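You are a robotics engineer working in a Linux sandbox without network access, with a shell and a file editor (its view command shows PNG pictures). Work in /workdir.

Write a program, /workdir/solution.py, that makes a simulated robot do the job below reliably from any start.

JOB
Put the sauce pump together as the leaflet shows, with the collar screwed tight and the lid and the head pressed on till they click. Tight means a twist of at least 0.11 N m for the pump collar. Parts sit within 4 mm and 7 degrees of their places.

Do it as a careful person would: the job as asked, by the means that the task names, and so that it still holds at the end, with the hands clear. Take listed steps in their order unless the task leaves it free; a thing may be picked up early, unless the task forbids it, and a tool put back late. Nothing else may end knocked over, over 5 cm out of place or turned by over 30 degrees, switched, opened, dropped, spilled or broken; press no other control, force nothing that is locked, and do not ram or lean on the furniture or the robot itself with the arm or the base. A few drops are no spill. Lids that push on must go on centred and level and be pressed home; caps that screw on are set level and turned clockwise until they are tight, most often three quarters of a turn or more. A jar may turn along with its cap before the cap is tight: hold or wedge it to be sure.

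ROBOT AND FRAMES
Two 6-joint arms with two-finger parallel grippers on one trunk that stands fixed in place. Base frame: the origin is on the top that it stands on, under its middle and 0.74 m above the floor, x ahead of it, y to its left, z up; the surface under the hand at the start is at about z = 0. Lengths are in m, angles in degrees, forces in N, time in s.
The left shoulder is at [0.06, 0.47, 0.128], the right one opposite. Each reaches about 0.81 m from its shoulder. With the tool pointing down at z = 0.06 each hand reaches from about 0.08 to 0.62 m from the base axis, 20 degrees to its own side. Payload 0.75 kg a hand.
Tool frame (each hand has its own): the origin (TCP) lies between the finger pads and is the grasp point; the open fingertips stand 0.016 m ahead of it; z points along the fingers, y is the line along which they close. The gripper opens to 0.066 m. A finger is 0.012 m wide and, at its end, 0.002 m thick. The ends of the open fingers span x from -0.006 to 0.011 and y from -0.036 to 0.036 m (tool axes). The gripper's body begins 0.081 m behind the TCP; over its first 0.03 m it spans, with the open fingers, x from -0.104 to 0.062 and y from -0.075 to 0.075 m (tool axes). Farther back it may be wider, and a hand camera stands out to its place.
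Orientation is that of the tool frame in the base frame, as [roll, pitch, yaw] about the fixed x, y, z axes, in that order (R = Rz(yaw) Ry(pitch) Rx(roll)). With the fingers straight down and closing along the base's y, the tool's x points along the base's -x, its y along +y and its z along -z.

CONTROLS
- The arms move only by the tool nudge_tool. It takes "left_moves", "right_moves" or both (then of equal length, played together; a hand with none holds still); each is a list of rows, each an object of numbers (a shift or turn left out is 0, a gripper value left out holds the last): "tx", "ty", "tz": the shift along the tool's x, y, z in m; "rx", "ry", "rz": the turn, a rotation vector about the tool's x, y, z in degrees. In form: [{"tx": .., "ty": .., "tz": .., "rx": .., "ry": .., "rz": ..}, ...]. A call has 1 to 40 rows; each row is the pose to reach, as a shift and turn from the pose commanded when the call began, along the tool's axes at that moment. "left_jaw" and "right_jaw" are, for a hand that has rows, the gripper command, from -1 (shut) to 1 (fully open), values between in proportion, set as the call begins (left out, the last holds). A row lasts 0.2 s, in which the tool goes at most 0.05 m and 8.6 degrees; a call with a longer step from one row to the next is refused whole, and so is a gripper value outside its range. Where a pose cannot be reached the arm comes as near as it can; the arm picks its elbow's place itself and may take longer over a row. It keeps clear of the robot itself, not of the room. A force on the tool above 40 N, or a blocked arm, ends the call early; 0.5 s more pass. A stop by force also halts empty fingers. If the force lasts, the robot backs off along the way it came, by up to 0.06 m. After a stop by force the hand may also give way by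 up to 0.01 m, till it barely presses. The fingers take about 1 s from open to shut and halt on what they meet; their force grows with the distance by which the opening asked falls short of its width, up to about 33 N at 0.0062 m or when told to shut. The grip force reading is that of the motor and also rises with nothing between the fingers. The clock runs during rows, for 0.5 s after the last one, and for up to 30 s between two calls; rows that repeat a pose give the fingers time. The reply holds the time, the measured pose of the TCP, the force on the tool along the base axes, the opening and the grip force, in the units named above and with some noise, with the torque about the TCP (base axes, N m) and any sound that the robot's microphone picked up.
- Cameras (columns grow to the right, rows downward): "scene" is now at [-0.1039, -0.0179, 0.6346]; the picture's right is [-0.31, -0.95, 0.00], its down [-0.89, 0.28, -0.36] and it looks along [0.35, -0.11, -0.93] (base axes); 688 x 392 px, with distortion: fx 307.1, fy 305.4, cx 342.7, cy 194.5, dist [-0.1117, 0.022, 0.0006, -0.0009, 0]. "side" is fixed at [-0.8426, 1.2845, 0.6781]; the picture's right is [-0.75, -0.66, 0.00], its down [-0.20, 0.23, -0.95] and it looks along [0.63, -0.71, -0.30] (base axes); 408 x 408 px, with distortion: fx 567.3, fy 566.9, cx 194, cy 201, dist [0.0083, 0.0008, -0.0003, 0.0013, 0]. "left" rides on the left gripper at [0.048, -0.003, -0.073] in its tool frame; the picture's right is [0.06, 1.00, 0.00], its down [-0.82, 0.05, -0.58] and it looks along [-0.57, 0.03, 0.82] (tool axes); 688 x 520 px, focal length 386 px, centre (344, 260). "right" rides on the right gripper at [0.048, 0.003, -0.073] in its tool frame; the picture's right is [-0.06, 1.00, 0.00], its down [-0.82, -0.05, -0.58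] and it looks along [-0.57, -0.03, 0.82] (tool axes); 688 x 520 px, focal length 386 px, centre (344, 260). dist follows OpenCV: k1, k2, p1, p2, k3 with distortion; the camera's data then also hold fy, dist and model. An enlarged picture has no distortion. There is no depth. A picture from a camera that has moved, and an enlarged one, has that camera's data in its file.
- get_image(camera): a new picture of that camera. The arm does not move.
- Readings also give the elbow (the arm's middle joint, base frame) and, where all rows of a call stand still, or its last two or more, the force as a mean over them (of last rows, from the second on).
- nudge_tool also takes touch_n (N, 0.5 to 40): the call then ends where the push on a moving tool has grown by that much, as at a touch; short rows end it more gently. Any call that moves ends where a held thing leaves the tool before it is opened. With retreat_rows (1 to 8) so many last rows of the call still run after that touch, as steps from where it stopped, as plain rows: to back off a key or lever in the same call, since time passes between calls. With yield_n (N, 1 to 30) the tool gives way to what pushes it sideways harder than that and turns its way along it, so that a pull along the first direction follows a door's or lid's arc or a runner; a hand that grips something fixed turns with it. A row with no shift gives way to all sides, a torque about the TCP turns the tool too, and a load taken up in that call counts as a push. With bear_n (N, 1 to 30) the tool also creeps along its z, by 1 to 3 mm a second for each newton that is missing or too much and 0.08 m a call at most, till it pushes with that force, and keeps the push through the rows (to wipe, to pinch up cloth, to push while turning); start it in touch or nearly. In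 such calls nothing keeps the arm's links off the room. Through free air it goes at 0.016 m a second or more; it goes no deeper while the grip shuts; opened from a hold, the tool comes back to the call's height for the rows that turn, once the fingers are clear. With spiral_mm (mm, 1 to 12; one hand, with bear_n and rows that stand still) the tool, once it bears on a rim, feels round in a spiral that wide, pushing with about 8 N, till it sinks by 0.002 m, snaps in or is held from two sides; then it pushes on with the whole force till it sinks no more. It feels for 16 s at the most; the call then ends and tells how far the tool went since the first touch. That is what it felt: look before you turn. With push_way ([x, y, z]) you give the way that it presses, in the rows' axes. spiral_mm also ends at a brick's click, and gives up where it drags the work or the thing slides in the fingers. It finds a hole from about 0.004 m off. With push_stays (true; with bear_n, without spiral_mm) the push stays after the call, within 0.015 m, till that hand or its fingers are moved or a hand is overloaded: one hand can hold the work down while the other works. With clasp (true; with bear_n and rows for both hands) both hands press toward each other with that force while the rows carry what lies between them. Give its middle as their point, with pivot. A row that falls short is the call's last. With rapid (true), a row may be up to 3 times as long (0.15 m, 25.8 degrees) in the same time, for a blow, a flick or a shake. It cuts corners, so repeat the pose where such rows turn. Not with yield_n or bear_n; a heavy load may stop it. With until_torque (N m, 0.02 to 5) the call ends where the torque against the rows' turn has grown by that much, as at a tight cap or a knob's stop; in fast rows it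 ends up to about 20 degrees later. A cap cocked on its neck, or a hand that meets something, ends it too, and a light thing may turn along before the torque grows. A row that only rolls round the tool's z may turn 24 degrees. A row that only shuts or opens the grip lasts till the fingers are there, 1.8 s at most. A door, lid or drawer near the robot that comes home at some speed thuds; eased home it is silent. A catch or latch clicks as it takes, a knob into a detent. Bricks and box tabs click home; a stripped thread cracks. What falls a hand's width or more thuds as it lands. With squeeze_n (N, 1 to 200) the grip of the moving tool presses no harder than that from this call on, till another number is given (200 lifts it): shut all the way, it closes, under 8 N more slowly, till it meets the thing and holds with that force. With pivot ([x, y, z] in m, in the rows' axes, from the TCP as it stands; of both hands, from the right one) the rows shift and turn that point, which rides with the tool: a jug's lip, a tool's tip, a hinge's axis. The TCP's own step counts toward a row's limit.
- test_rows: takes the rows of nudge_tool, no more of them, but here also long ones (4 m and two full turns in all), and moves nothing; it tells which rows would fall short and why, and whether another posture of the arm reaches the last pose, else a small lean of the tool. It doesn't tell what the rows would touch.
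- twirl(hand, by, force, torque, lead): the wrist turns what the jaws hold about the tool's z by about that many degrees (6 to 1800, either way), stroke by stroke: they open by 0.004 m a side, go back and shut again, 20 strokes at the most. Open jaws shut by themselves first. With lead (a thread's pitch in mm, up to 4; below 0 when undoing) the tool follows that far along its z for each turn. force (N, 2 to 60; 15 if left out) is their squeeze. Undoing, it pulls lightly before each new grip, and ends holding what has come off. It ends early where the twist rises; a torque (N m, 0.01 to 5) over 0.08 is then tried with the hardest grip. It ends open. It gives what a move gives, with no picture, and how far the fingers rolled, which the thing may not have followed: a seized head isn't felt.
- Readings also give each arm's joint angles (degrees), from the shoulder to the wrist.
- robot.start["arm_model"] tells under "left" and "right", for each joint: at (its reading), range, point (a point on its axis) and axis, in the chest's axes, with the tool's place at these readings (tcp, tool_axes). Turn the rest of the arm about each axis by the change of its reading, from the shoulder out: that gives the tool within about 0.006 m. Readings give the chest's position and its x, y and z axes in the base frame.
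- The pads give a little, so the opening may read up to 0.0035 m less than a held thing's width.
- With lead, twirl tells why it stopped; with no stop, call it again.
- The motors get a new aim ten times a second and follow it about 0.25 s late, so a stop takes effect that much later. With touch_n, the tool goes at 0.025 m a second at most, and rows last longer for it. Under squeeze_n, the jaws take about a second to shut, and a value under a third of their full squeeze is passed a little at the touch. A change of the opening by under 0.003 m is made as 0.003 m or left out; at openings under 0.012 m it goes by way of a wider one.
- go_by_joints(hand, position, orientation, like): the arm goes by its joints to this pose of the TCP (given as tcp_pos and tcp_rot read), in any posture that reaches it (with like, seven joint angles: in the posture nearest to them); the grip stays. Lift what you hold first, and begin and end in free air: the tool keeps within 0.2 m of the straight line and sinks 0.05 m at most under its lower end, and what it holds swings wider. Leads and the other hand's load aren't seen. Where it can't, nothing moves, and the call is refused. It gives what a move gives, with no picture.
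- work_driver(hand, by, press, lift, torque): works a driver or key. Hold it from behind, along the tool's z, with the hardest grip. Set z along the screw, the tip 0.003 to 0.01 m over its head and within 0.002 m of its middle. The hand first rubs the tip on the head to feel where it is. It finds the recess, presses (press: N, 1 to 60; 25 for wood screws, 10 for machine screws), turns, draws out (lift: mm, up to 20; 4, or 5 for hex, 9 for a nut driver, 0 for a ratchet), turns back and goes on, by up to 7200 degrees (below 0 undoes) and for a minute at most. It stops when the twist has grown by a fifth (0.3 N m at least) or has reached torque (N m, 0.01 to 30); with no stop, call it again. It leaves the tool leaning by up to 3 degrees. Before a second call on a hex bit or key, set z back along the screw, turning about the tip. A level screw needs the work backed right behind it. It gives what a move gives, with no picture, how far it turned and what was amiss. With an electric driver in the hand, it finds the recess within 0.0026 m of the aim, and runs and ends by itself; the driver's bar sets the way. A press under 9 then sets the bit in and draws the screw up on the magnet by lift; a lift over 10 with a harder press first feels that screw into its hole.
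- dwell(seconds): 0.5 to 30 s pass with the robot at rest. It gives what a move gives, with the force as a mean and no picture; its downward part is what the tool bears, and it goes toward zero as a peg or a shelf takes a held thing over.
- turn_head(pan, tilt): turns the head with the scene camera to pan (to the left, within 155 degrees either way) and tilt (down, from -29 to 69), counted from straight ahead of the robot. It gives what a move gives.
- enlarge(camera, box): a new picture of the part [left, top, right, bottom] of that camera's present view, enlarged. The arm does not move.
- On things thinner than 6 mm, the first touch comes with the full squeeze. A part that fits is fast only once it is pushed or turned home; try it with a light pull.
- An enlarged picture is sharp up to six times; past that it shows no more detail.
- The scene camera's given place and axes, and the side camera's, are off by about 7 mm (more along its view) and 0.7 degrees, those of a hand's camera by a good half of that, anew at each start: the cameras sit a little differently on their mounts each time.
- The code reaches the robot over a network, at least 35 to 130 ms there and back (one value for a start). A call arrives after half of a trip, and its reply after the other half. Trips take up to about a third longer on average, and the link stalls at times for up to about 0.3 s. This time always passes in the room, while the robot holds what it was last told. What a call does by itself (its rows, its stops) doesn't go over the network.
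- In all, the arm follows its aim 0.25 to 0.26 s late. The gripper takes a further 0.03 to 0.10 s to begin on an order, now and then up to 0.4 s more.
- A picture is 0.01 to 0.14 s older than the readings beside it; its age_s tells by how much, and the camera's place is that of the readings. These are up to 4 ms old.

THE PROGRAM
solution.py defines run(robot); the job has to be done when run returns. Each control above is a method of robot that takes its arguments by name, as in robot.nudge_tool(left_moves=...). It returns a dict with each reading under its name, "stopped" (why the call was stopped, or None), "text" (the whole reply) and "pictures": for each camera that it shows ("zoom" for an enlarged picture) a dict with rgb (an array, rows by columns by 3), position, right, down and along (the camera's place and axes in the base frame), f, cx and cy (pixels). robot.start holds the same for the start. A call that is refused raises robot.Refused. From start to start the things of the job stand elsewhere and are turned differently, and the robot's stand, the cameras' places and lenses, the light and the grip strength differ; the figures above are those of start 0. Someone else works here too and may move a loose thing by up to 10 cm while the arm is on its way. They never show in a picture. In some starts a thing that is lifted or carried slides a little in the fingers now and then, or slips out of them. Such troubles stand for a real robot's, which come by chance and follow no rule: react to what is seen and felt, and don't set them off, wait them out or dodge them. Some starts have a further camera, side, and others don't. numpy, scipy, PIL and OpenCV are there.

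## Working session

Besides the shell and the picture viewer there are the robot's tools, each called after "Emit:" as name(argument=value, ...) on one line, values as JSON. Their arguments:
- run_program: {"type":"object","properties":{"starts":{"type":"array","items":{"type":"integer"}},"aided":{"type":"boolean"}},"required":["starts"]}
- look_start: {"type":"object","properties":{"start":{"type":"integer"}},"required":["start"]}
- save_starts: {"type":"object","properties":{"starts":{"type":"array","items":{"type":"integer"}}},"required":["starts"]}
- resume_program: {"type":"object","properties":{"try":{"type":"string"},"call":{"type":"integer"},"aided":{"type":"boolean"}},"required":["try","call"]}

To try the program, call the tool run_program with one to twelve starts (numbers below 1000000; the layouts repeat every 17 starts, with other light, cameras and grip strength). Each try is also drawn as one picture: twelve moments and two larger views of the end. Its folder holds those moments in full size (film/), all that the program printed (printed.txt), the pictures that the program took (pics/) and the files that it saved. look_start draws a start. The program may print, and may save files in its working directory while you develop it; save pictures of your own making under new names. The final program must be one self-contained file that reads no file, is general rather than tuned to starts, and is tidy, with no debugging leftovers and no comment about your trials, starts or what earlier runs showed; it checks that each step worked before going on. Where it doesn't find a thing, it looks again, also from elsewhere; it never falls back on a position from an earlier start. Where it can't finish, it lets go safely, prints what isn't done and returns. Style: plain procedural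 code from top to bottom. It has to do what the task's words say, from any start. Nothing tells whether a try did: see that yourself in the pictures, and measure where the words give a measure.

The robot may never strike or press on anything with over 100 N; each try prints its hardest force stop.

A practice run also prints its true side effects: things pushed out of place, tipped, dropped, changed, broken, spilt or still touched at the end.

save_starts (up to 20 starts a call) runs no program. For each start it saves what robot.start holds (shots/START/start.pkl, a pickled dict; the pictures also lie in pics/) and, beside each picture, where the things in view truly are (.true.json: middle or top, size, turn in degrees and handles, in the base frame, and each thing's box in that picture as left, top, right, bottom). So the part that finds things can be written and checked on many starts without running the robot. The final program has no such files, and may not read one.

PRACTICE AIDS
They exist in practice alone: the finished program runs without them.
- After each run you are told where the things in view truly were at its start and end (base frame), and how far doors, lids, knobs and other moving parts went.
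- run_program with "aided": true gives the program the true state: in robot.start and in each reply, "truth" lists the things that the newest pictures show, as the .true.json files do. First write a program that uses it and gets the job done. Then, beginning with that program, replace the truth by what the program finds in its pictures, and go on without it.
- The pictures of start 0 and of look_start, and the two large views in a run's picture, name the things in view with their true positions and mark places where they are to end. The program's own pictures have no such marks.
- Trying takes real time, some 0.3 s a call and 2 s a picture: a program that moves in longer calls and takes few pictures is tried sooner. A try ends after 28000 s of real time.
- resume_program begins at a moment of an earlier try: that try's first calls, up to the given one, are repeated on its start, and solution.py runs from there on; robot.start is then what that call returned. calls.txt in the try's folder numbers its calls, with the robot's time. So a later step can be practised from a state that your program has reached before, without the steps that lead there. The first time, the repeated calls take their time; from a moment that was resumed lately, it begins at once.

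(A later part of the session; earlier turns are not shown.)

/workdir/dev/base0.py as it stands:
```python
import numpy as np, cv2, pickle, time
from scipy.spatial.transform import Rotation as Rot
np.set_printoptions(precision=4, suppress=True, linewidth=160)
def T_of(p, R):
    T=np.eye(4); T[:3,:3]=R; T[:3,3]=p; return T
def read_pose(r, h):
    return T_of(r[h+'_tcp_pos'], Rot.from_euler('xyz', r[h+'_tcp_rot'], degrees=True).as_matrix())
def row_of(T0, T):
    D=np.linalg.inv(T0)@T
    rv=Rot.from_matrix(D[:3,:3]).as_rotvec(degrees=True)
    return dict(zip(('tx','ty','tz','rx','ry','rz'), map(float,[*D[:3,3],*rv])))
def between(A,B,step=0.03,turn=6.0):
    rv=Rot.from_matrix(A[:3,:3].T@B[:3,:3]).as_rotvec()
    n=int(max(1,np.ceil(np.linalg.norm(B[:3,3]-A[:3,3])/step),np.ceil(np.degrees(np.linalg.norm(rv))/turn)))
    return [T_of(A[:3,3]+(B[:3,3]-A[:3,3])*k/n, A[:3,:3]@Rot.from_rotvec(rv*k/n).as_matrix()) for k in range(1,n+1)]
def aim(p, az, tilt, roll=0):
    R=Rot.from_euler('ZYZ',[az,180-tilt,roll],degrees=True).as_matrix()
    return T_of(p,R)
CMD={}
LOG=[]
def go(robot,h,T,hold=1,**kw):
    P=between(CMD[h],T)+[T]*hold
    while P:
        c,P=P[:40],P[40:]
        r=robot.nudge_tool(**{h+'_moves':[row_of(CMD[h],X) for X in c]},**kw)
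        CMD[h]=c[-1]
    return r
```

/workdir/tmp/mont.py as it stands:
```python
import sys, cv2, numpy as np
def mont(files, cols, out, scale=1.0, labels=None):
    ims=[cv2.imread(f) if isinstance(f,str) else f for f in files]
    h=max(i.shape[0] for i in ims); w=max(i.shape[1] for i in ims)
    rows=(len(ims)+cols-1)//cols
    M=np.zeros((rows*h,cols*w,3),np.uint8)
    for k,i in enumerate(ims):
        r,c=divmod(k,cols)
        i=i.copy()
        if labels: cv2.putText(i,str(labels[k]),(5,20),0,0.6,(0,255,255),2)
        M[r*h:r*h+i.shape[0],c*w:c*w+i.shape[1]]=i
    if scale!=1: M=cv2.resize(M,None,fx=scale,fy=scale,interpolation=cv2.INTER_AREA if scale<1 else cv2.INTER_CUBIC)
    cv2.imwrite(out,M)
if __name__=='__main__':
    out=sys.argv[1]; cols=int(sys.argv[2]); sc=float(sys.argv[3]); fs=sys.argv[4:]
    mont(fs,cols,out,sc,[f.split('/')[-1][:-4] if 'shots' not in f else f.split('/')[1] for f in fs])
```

```bash
cd /workdir; cat >> dev/base0.py <<'EOF'
SIDE={'left':1,'right':-1}
LO=np.radians([-175,-104,2,-175,-105,-175]); HI=np.radians([175,70,178,175,126,175])
def rz(a): c,s=np.cos(a),np.sin(a); return np.array([[c,-s,0],[s,c,0],[0,0,1]])
def ry(a): c,s=np.cos(a),np.sin(a); return np.array([[c,0,s],[0,1,0],[-s,0,c]])
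def joints(r,h):
    q=np.radians(np.delete(r[h+'_joint angles'],2))
    return q*[-SIDE[h],1,1,-SIDE[h],1,-SIDE[h]]
def fk(h,q):
    S=np.array([0.06,0.47*SIDE[h],0.128])
    E=S+rz(q[0])@ry(q[1])@[0.06,0,0.3]
    F=rz(q[0])@ry(q[1]+q[2])
    W=E+0.3*F[:,2]
    R=F@rz(q[3])@ry(q[4])@rz(q[5])
    return T_of(W+0.2*R[:,2],R)
def ik(h,T):
    d=T[:3,3]-0.2*T[:3,2]-[0.06,0.47*SIDE[h],0.128]
    q1=np.arctan2(d[1],d[0]); L=np.linalg.norm(d); a=np.hypot(0.06,0.3)
    if L>a+0.3-0.003: return []
    up=np.arctan2(np.hypot(d[0],d[1]),d[2])
    q2=up-np.arccos((a*a+L*L-0.09)/(2*a*L))-np.arctan2(0.06,0.3)
    f=up+np.arccos((0.09+L*L-a*a)/(0.6*L))
    M=(rz(q1)@ry(f)).T@T[:3,:3]
    out=[]
    for s in (1,-1):
        q=np.array([q1,q2,f-q2,np.arctan2(s*M[1,2],s*M[0,2]),s*np.arccos(np.clip(M[2,2],-1,1)),np.arctan2(s*M[2,1],-s*M[2,0])])
        if np.all(q>LO) and np.all(q<HI): out.append(q)
    return out
Q={}
def goq(robot,h,T,hold=1,**kw):
    q=min(ik(h,T),key=lambda q:np.abs(q-Q[h]).sum())
    n=2
    while True:
        P=[fk(h,Q[h]+(q-Q[h])*k/n) for k in range(n+1)]
        if all(len(between(A,B,0.04,8))==1 for A,B in zip(P,P[1:])) and np.abs(q-Q[h]).max()/n<np.radians(12): break
        n+=1
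    P=P[1:]+[T]*hold
    while P:
        c,P=P[:40],P[40:]
        r=robot.nudge_tool(**{h+'_moves':[row_of(CMD[h],X) for X in c]},**kw)
        CMD[h]=c[-1]
    Q[h]=q
    e=np.degrees(joints(r,h)-q)
    if np.abs(e).max()>2 or r['stopped']: print('DEV',h,np.degrees(q).round(1),e.round(1),r['stopped'])
    return r
def proj(p, X):
    d=np.array(X)-p['position']
    c=np.array([d@p['right'],d@p['down'],d@p['along']])
    x,y=c[:2]/c[2]
    if 'dist' in p:
        k1,k2,p1,p2,k3=p['dist']; r2=x*x+y*y; s=1+k1*r2+k2*r2*r2
        x,y=x*s+2*p1*x*y+p2*(r2+2*x*x), y*s+p1*(r2+2*y*y)+2*p2*x*y
    return np.array([p['f']*x+p['cx'],p.get('fy',p['f'])*y+p['cy']])
def keep(tag,r,state=None):
    LOG.append(dict(tag=tag,r=r,state=state,cmd={k:v.copy() for k,v in CMD.items()}))
def cam_aim(h,target,dist,az,tilt,roll=0):
    R=aim([0,0,0],az,tilt,roll)[:3,:3]
    c=np.array([0.048,0,-0.073]); a=np.array([-0.30,0,0.954])
    return T_of(np.array(target)-R@(c+a*dist),R)
EOF
cat dev/base0.py > solution.py; cat >> solution.py <<'EOF'
def run(robot):
    s=robot.start
    for h in ('left','right'): CMD[h]=read_pose(s,h); Q[h]=joints(s,h)
    tr={t['name']:np.array(t['centre']) for t in s['truth']}
    t=time.time()
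    r=robot.turn_head(pan=0,tilt=58)
    goq(robot,'left',aim([0.3,0.3,0.3],-30,10))
    goq(robot,'right',aim([0.3,-0.35,0.32],30,10))
    r=robot.get_image(camera='scene'); keep('scene',r); sp=r['pictures']['scene']
    tr.update({t['name']:np.array(t['centre']) for t in r['truth']})
    for n in ('sauce pot','pot lid','pump collar','pump head','pump barrel','pump plunger','pump spring'):
        u,v=proj(sp,tr[n]); keep('z '+n,robot.enlarge(camera='scene', box=[int(u-56),int(v-32),int(u+56),int(v+32)]))
    h='right'
    for roll in (0,90,170):
        st=goq(robot,h,aim([0.2,-0.08,0.3],70,60,roll))
        u,v=proj(sp,(CMD[h]@[0,0,-0.08,1])[:3]); keep('grip',robot.enlarge(camera='scene', box=[int(u-140),int(v-85),int(u+140),int(v+85)]),st)
        keep('hand',robot.get_image(camera=h),st)
    for az,tilt,roll,dist in ((70,0,0,0.24),(70,30,0,0.25),(50,45,0,0.25),(85,60,0,0.3),(70,45,60,0.27),(70,45,170,0.27),(70,20,-80,0.25),(70,75,170,0.3)):
        T=cam_aim(h,tr['sauce pot']+[0,0,0.05],dist,az,tilt,roll)
        if not ik(h,T): print('no ik',az,tilt,roll); continue
        if T[2,3]<0.17: T[2,3]=0.17
        st=goq(robot,h,T); keep('pot',robot.get_image(camera=h),st)
    goq(robot,h,aim([0.3,-0.35,0.25],30,10))
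    for n in ('pump barrel','pump plunger','pump spring'):
        T=cam_aim(h,tr[n]+[0,0,0.04],0.19,40,25,0)
        T[2,3]=max(T[2,3],0.18)
        st=goq(robot,h,T); keep(n,robot.get_image(camera=h),st)
    goq(robot,h,aim([0.3,-0.35,0.25],30,10))
    for j in (0.5,0,-0.5,-1):
        st=robot.nudge_tool(right_moves=[{}],right_jaw=j); keep('jaw',robot.get_image(camera=h),st); print(j,st['right_width'],st['right_finger_force'],st['clock'])
    h='left'
    for n in ('pot lid','pump collar','pump head'):
        for tilt,roll in ((0,0),(45,0),(40,170)):
            T=cam_aim(h,tr[n]+[0,0,0.01],0.17 if tilt==0 else 0.22,-50,tilt,roll)
            st=goq(robot,h,T); keep(n,robot.get_image(camera=h),st)
        goq(robot,h,aim([0.3,0.3,0.25],-30,10))
    for az,tilt,roll,dist in ((-70,20,0,0.24),(-70,45,0,0.25),(-80,60,0,0.3),(-70,45,170,0.27),(-70,75,170,0.3)):
        T=cam_aim(h,tr['sauce pot']+[0,0,0.05],dist,az,tilt,roll)
        if not ik(h,T): print('no ik',az,tilt,roll); continue
        if T[2,3]<0.17: T[2,3]=0.17
        st=goq(robot,h,T); keep('pot',robot.get_image(camera=h),st)
    print(time.time()-t)
    pickle.dump(LOG,open('log.pkl','wb'))
EOF
python3 - <<'EOF'
import sys; sys.path.insert(0,'/workdir')
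from solution import *
for s in (0,1,5):
    d=pickle.load(open(f'/workdir/shots/{s}/start.pkl','rb'))
    for h in ('left','right'):
        T=read_pose(d,h); print(np.abs(fk(h,joints(d,h))-T).max(), [np.degrees(q-joints(d,h)).round(2) for q in ik(h,T)])
EOF
```

```text
0.001310637569576465 [array([-0.07, -0.06, -0.  , -0.  ,  0.06, -0.15])]
0.001257975119500005 [array([ 0.01, -0.07,  0.  , -0.04,  0.01, -0.01])]
0.001646746324260354 [array([ 0.06, -0.1 , -0.  ,  0.01,  0.04, -0.03])]
0.001106323724530161 [array([ 0.04, -0.08,  0.  , -0.03,  0.02,  0.03])]
0.0007722794665160591 [array([-0.04, -0.15,  0.12,  0.02, -0.03, -0.03])]
0.0013599525218617927 [array([-0.02, -0.03, -0.05, -0.08,  0.04, -0.02])]
```

Emit:
run_program(starts=[1], aided=true)

```text
start 1: the program ran to its end; ended at 97 s after 83 calls; force stops 1, the hardest at 40 N; side effects: none; picture: runs/005_start1/film.png
truly, at the start (base frame, m): sauce pot middle [0.205, -0.033, 0.059], turned 126.0 degrees; pump barrel middle [0.33, -0.182, 0.073], turned 55.0 degrees; valve ball middle [0.238, -0.274, 0.015], turned 43.0 degrees; pump spring middle [0.273, -0.284, 0.046], turned -174.0 degrees; pump plunger middle [0.196, -0.282, 0.058], turned -81.0 degrees; pot lid middle [0.316, 0.193, 0.028], turned 73.0 degrees; pump collar middle [0.133, 0.21, 0.026], turned 162.0 degrees; pump head middle [0.147, 0.126, 0.024], turned -111.0 degrees; sauce pump leaflet middle [0.504, 0.02, 0.133], turned -91.0 degrees; sauce pump cap board middle [0.255, 0.17, 0.009], turned -90.0 degrees; sauce pump works board middle [0.239, -0.235, 0.017], turned -81.0 degrees
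truly, at the end (base frame, m): sauce pot middle [0.205, -0.033, 0.059], turned 126.0 degrees; pump barrel middle [0.33, -0.182, 0.073], turned 55.0 degrees; valve ball middle [0.238, -0.274, 0.015], turned 43.0 degrees; pump spring middle [0.273, -0.284, 0.046], turned -174.0 degrees; pump plunger middle [0.196, -0.282, 0.058], turned -81.0 degrees; pot lid middle [0.32, 0.173, 0.028], turned 77.0 degrees; pump collar middle [0.119, 0.209, 0.024], turned 160.0 degrees; pump head middle [0.147, 0.126, 0.024], turned -112.0 degrees; sauce pump cap board middle [0.255, 0.17, 0.009], turned -90.0 degrees; sauce pump works board middle [0.239, -0.235, 0.017], turned -81.0 degrees; sauce pump leaflet middle [0.504, 0.02, 0.133], turned -91.0 degrees
 122.3] stopped in row 4 (right hand): the arm was blocked (upper arm on something outside); the commanded pose is now the measured one
DEV right [ 50.5 -18.6 116.9  -5.3  57.3  12.4] [  -5.3  -19.5   29.8  -79.2 -111.5  105.1] stopped in row 3 (right hand): the arm was blocked (upper arm on something outside); the commanded pose is now the measured one
DEV right [ 73.2 -51.2 139.1 -14.1  71.3  35.3] [ -28.7   12.5   15.8  -72.4 -125.5   82. ] stopped in row 2 (right hand): the arm was blocked (upper arm on something outside); the commanded pose is now the measured one
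DEV right [ 42.2 -41.5 137.4  -1.1  59.1   2.6] [  -0.6   23.3    8.4  -79.9 -117.3  102. ] None
DEV right [ 26.1 -23.7 109.9   0.7  83.9  -4. ] [  -2.8   21.1   12.7 -110.1 -161.8  130.7] None
0.5 0.0501 0.1 40.9
0 0.033 0.1 41.9
-0.5 0.0171 0.0 42.9
-1 0.0 25.8 43.9
DEV left [-41.8 -38.5 155.6 -17.9  19.1  22.8] [ 0.5  1.3 -0.  -3.5 -1.2  3.6] None
DEV left [-43.1 -31.3 142.4 170.9 -29.4   3.3] [   1.7   -4.5    8.9 -130.1   30.    23.3] None
DEV left [-36.  -18.8 105.8   1.1  83.   -6.1] [ 44.7 -14.7  50.8 -33.  -27.4  -4. ] None
DEV left [-74.6 -13.6 124.8   0.   68.8 -24.6] [ 27.7   8.5  13.4 -41.6 -38.4  -3.7] None
DEV left [-142.5  -42.9  158.    47.2   74.3 -109.9] [ 39.1  46.8 -24.9  11.  -16.  -60.2] None
DEV left [-118.2  -46.1  150.3   41.1   65.2   87.4] [ 22.7  38.6 -10.7  15.8 -13.6 -77.2] None
DEV left [-36.  -18.8 105.8   1.1  83.   -6.1] [ 44.4 -14.3  50.7 -33.2 -28.   -3.3] None
DEV left [-76.   2. 108.   0.  70. -26.] [ 36.5   3.5  14.  -37.9 -31.8  -1.4] None
DEV left [-116.1  -27.   149.9   55.9   51.3 -100.6] [ 29.2  31.2 -20.1   7.9  -1.9 -59.1] None
DEV left [-102.4  -27.4  140.6   42.9   48.5   93.5] [ 25.   23.2  -7.3  16.   -7.  -69.5] None
DEV left [-36.  -18.8 105.8   1.1  83.   -6.1] [ 43.9 -14.5  50.6 -32.7 -27.8  -4.1] None
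DEV left [-75.4   3.8  83.9   1.9  72.4  -5.7] [ 46.9  -8.9  30.  -27.  -32.4  -8.2] None
DEV left [-78.3 -19.  125.   11.9  29.8 -16.2] [  26.6    8.    13.1   77.3  -11.9 -123.7] None
DEV left [-58.6 -33.9 149.9 -72.9  19.3  83. ] [   4.7   22.7   -4.9  198.9   -0.6 -257.9] None
DEV left [-76.3 -15.7 111.3   6.9  39.8 160.2] [  30.8    4.7   26.9  156.3  -33.6 -329.3] stopped in row 8 (left hand): the force on the tool passed its limit at 40 N (the readings are from after the stop); the commanded pose is now the measured one
DEV left [-82.  -34.6 155.3 142.2  19.2  23.1] [  36.5   23.6  -17.1   19.2  -14.3 -190.2] None
90.17058420181274
```

```bash
cd /workdir; d=runs/005_start1; head -c 1500 $d/printed.txt; ls $d/pics/*.png | xargs -n1 basename | tr '\n' ' '; python3 tmp/mont.py tmp/a.png 3 0.9 $d/pics/01[3-9]_*.png $d/pics/02[0-6]_*.png
```

```text
DEV right [ 83.3 -33.5 131.5 -15.1  38.7  81.4] [-38.2  -4.7  14.4 -59.6 -55.6   0.7] stopped in row 8 (right hand): the arm was blocked (upper arm on something outside); the commanded pose is now the measured one
DEV right [ 75.1 -27.9 121.2 174.6 -41.9  -2.3] [ -30.   -10.2   22.5 -257.4   -7.3  130.7] stopped in row 10 (right hand): the arm was blocked (upper arm on something outside); the commanded pose is now the measured one
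DEV right [ 67.7  -5.4  91.8   0.8  73.6 -82.4] [ -22.6  -32.7   53.7  -86.4 -134.   189.7] stopped in row 5 (right hand): the arm was blocked (upper arm on something outside); the commanded pose is now the measured one
DEV right [  85.9  -54.7  163.  -100.1   15.6  -85.3] [-40.8  16.6 -17.5   8.1 -73.  195.4] stopped in row 3 (right hand): the arm was blocked (upper arm on something outside); the commanded pose is now the measured one
DEV right [ 26.1 -23.7 109.9   0.7  83.9  -4. ] [  19.1  -14.4   38.2  -85.8 -144.2  122.3] stopped in row 4 (right hand): the arm was blocked (upper arm on something outside); the commanded pose is now the measured one
DEV right [ 50.5 -18.6 116.9  -5.3  57.3  12.4] [  -5.3  -19.5   29.8  -79.2 -111.5  105.1] stopped in row 3 (right hand): the arm was blocked (upper arm on something outside); the commanded pose is now the measured one
DEV right [ 73.2 -51.2 139.1 -14.1  71.3  35.3] [ -28.7   12.5   15.8  -72.4 -125.5   82. ] stopped in row 2 (right hand): the arm was blocked (upper arm on something outside); the comm000_left.png 000_right.png 000_scene.png 000_side.png 005_scene.png 006_zoom.png 007_zoom.png 008_zoom.png 009_zoom.png 010_zoom.png 011_zoom.png 012_zoom.png 014_zoom.png 015_right.png 018_zoom.png 019_right.png 021_zoom.png 022_right.png 025_right.png 027_right.png 029_right.png 032_right.png 034_right.png 036_right.png 039_right.png 041_right.png 044_right.png 046_right.png 049_right.png 052_right.png 054_right.png 056_right.png 059_right.png 061_left.png 063_left.png 066_left.png 070_left.png 072_left.png 075_left.png 079_left.png 081_left.png 084_left.png 088_left.png 090_left.png 093_left.png 095_left.png 097_left.png 
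```

View /workdir/tmp/a.png

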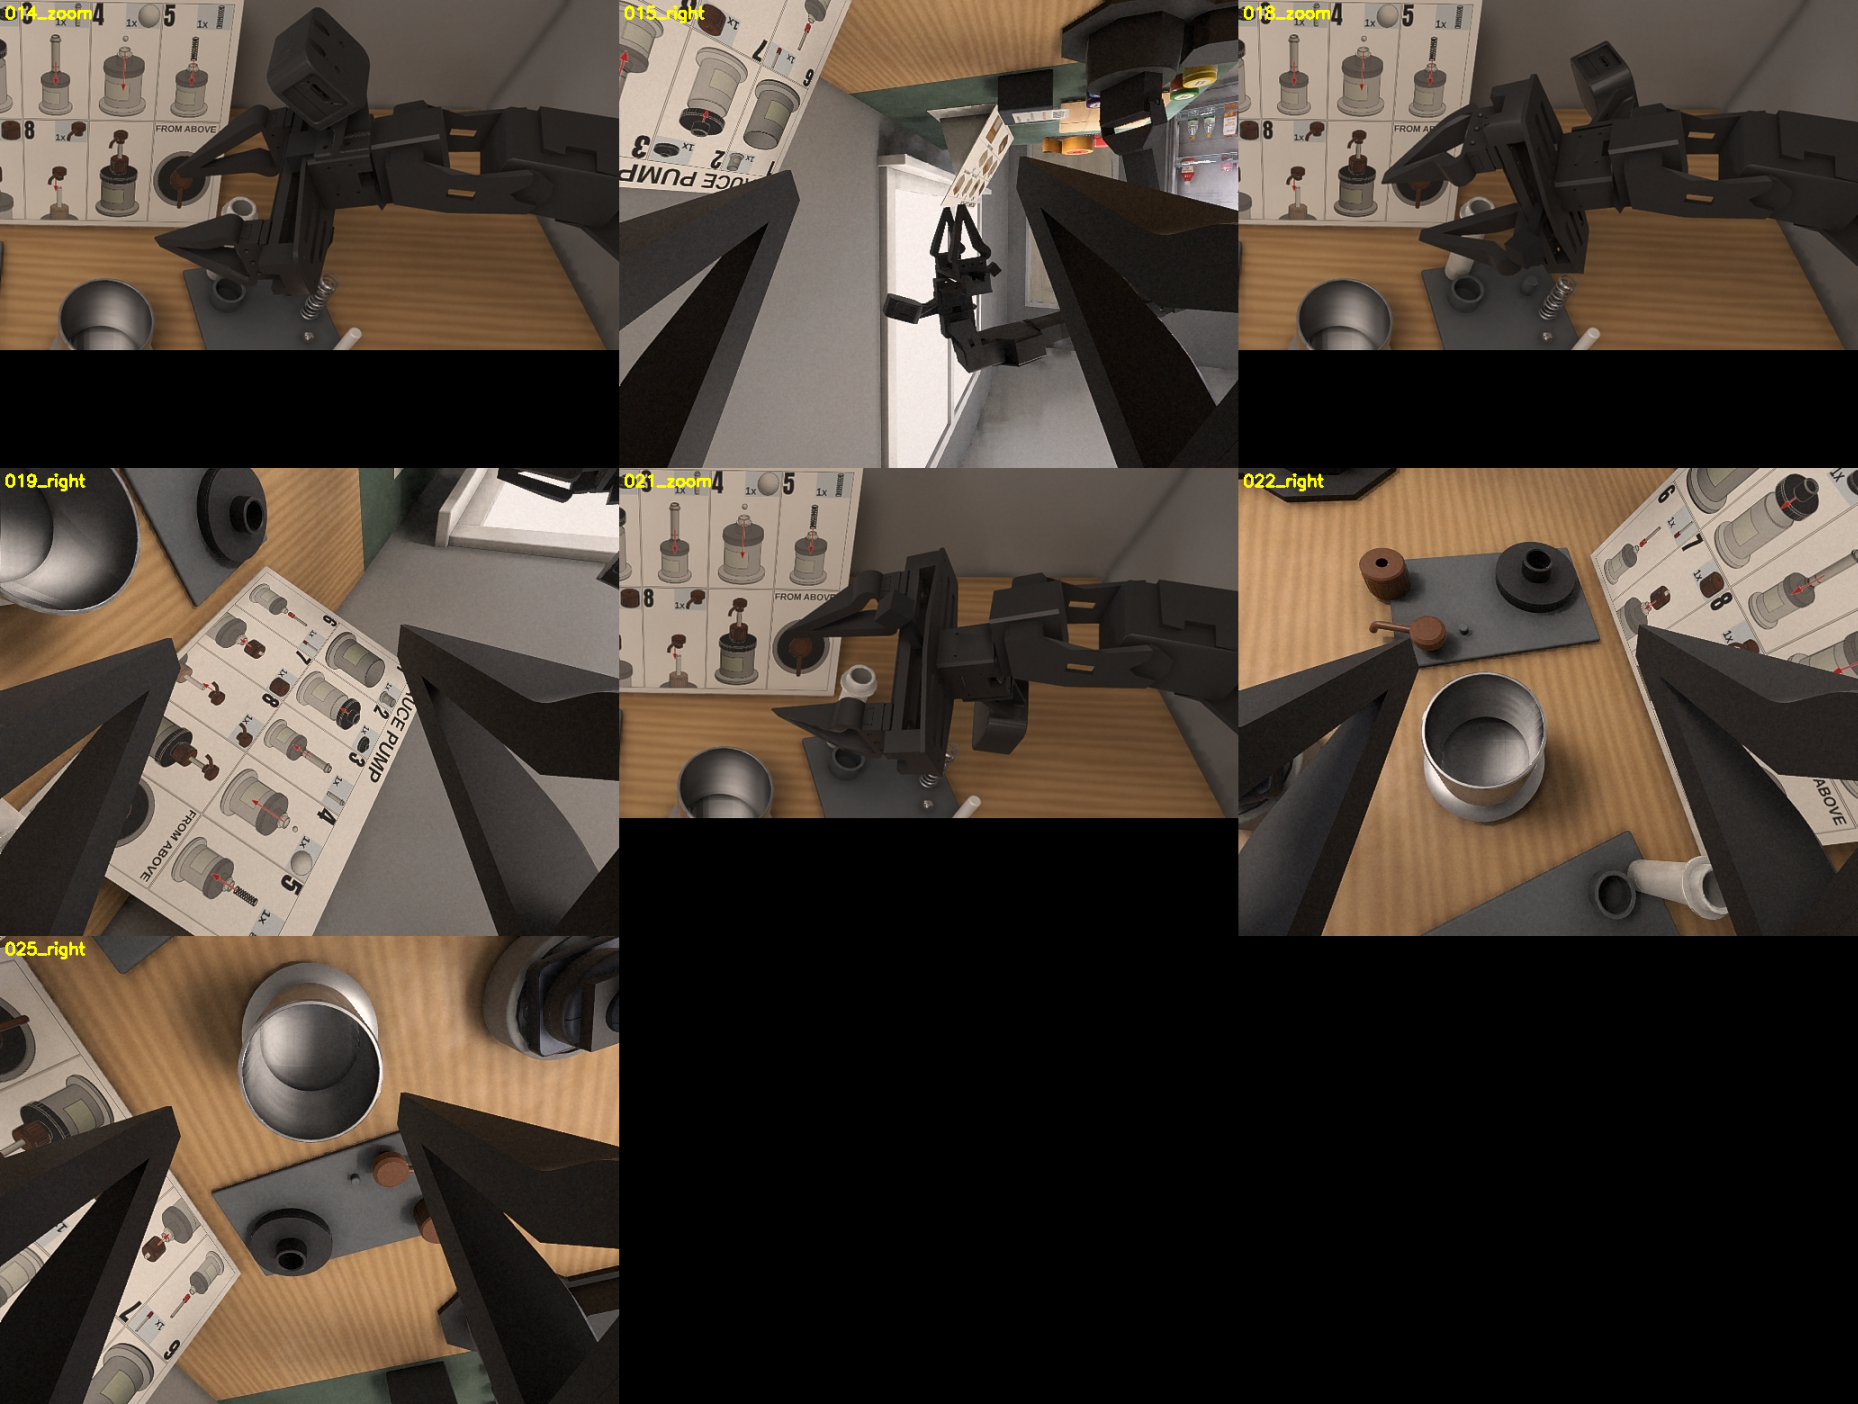

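```bash
cd /workdir
cat dev/base0.py > solution.py; cat >> solution.py <<'EOF'
def ok(h,T):
    qs=[q for q in ik(h,T) if q[4]>np.radians(18)]
    if not qs: return False
    q=qs[0]
    if h=='right' and q[1]<np.radians(-29): return False
    for k in np.linspace(0,1,12):
        X=fk(h,Q[h]+(q-Q[h])*k)
        P=X@np.array([[0,0,0.016,1],[-0.104,0,-0.08,1],[-0.104,0,-0.13,1],[0.03,0.075,-0.08,1],[0.03,-0.075,-0.08,1],[0,0,-0.2,1]]).T
        if P[2].min()<(0.15 if h=='right' else 0.075) or P[0].max()>0.42 or np.hypot(P[0],P[1]).min()<0.11: return False
        if np.any((np.hypot(P[0]-0.2,P[1]+0.03)<0.1)&(P[2]<0.14)): return False
    return True
def plan(robot,tr):
    rng=np.random.default_rng(0)
    for h,names in (('right',['sauce pot']*10+['pump barrel']*3+['pump plunger']*2+['pump spring']*2),('left',['sauce pot']*9+['pot lid']*3+['pump collar']*2+['pump head']*3)):
        for n in names:
            for k in range(3000):
                az=-SIDE[h]*70+rng.uniform(-70,70); tilt=rng.uniform(0,65); roll=rng.choice([0,180])+rng.uniform(-40,40)
                T=cam_aim(h,tr[n]+[0,0,0.02],rng.uniform(0.15,0.26),az,tilt,roll)
                if ok(h,T): break
            else: print('none',n); continue
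            yield h,n,T
        yield h,None,aim([0.3,0.38*SIDE[h],0.28],-30*SIDE[h],10)
def run(robot):
    s=robot.start
    for h in ('left','right'): CMD[h]=read_pose(s,h); Q[h]=joints(s,h)
    tr={t['name']:np.array(t['centre']) for t in s['truth']}
    t=time.time()
    r=robot.turn_head(pan=0,tilt=58)
    st=goq(robot,'left',aim([0.3,0.38,0.28],-30,10))
    st=goq(robot,'right',aim([0.3,-0.38,0.28],30,10))
    r=robot.get_image(camera='scene'); keep('scene',r,st); sp=r['pictures']['scene']
    tr.update({t['name']:np.array(t['centre']) for t in r['truth']})
    for n in ('sauce pot','pot lid','pump collar','pump head','pump barrel','pump plunger','pump spring'):
        u,v=proj(sp,tr[n]); keep('z '+n,robot.enlarge(camera='scene', box=[int(u-56),int(v-32),int(u+56),int(v+32)]),st)
    for h,n,T in plan(robot,tr):
        qq=[q for q in ik(h,T) if q[4]>0][0]; 
        st=goq(robot,h,T)
        if st['stopped']: return
        r=robot.get_image(camera=h); keep(n,r,st)
        if n not in (None,'sauce pot'):
            u,v=proj(r['pictures'][h],tr[n]); u=np.clip(u,150,538); v=np.clip(v,115,405)
            keep('hz '+n,robot.enlarge(camera=h, box=[int(u-150),int(v-113),int(u+150),int(v+113)]),st)
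    print(time.time()-t)
    pickle.dump(LOG,open('log.pkl','wb'))
EOF
sed -i 's/q=min(ik(h,T),key=lambda q:np.abs(q-Q\[h\]).sum())/q=[q for q in ik(h,T) if q[4]>0][0]/' solution.py dev/base0.py
python3 - <<'EOF'
import sys; sys.path.insert(0,'/workdir')
from solution import *
import json
def ray(p,u,v):
    K=np.array([[p['f'],0,p['cx']],[0,p.get('fy',p['f']),p['cy']],[0,0,1]])
    x,y=cv2.undistortPoints(np.array([[[u,v]]],float),K,np.array(p.get('dist',[0]*5),float))[0,0]
    d=x*p['right']+y*p['down']+p['along']; return p['position']-d*p['position'][2]/d[2]
P=lambda s:pickle.load(open(f'/workdir/shots/{s}/start.pkl','rb'))['pictures']['scene']
print(ray(P(0),600,240),ray(P(0),480,22))
print(ray(P(2),2008-1376,340),ray(P(2),1930-1376,68),ray(P(7),1340-688,1165-784),ray(P(7),1224-688,849-784),ray(P(13),1340-688,716-392),ray(P(13),1222-688,424-392),ray(P(9),613,302),ray(P(9),420,80),ray(P(5),2040-1376,745-392))
EOF
```

```text
[-0.1532 -0.6161  0.    ] [ 0.5477 -0.6708  0.    ]
[-0.1593 -0.6471  0.    ] [ 0.6461 -0.6545  0.    ] [-0.2463 -0.6212  0.    ] [ 0.5553 -0.5436  0.    ] [-0.1931 -0.6207  0.    ] [ 0.5888 -0.618   0.    ] [-0.1573 -0.609   0.    ] [ 0.6117 -0.6034  0.    ] [-0.1166 -0.6257  0.    ]
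```

Emit:
run_program(starts=[1,18], aided=true)

```text
start 1: the program ran to its end; ended at 154 s after 99 calls; force stops 0; side effects: none; picture: runs/006_start1/film.png
truly, at the start (base frame, m): sauce pot middle [0.205, -0.033, 0.059], turned 126.0 degrees; pump barrel middle [0.33, -0.182, 0.073], turned 55.0 degrees; valve ball middle [0.238, -0.274, 0.015], turned 43.0 degrees; pump spring middle [0.273, -0.284, 0.046], turned -174.0 degrees; pump plunger middle [0.196, -0.282, 0.058], turned -81.0 degrees; pot lid middle [0.316, 0.193, 0.028], turned 73.0 degrees; pump collar middle [0.133, 0.21, 0.026], turned 162.0 degrees; pump head middle [0.147, 0.126, 0.024], turned -111.0 degrees; sauce pump leaflet middle [0.504, 0.02, 0.133], turned -91.0 degrees; sauce pump cap board middle [0.255, 0.17, 0.009], turned -90.0 degrees; sauce pump works board middle [0.239, -0.235, 0.017], turned -81.0 degrees
truly, at the end (base frame, m): sauce pot middle [0.205, -0.033, 0.059], turned 126.0 degrees; pump barrel middle [0.33, -0.182, 0.073], turned 55.0 degrees; valve ball middle [0.238, -0.274, 0.015], turned 43.0 degrees; pump spring middle [0.273, -0.284, 0.046], turned -174.0 degrees; pump plunger middle [0.196, -0.282, 0.058], turned -81.0 degrees; pot lid middle [0.316, 0.193, 0.028], turned 73.0 degrees; pump collar middle [0.133, 0.21, 0.026], turned 162.0 degrees; pump head middle [0.147, 0.126, 0.024], turned -111.0 degrees; sauce pump works board middle [0.239, -0.235, 0.017], turned -81.0 degrees; sauce pump cap board middle [0.255, 0.17, 0.009], turned -90.0 degrees; label feeder middle [0.226, 0.64, 0.038], turned -90.0 degrees
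DEV left [ -57.6   -1.6  121.2  -64.2   31.9 -105.4] [ 0.3  0.5  0.1 -1.5 -0.2  2.1] None
143.48058485984802

start 18: the program ran to its end; ended at 161 s after 99 calls; force stops 0; side effects: none; picture: runs/006_start18/film.png
truly, at the start (base frame, m): sauce pot middle [0.205, -0.033, 0.059], turned 126.0 degrees; pump barrel middle [0.33, -0.182, 0.073], turned 55.0 degrees; valve ball middle [0.238, -0.274, 0.015], turned 43.0 degrees; pump spring middle [0.273, -0.284, 0.046], turned -174.0 degrees; pump plunger middle [0.196, -0.282, 0.058], turned -81.0 degrees; pot lid middle [0.316, 0.193, 0.028], turned 73.0 degrees; pump collar middle [0.133, 0.21, 0.026], turned 162.0 degrees; pump head middle [0.147, 0.126, 0.024], turned -111.0 degrees; sauce pump leaflet middle [0.504, 0.02, 0.133], turned -91.0 degrees; sauce pump works board middle [0.239, -0.235, 0.017], turned -81.0 degrees; sauce pump cap board middle [0.255, 0.17, 0.009], turned -90.0 degrees
truly, at the end (base frame, m): sauce pot middle [0.205, -0.033, 0.059], turned 126.0 degrees; pump barrel middle [0.33, -0.182, 0.073], turned 55.0 degrees; valve ball middle [0.238, -0.274, 0.015], turned 43.0 degrees; pump spring middle [0.273, -0.284, 0.046], turned -174.0 degrees; pump plunger middle [0.196, -0.282, 0.058], turned -81.0 degrees; pot lid middle [0.316, 0.193, 0.028], turned 73.0 degrees; pump collar middle [0.133, 0.21, 0.026], turned 162.0 degrees; pump head middle [0.147, 0.126, 0.024], turned -111.0 degrees; sauce pump works board middle [0.239, -0.235, 0.017], turned -81.0 degrees; sauce pump cap board middle [0.255, 0.17, 0.009], turned -90.0 degrees; label feeder middle [0.226, 0.64, 0.038], turned -90.0 degrees
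145.33239555358887
```

```bash
cd /workdir; d=runs/006_start1; python3 tmp/mont.py tmp/a.png 5 0.6 $(ls $d/pics/*zoom.png | tail -15)
```

```text
(no output)
```

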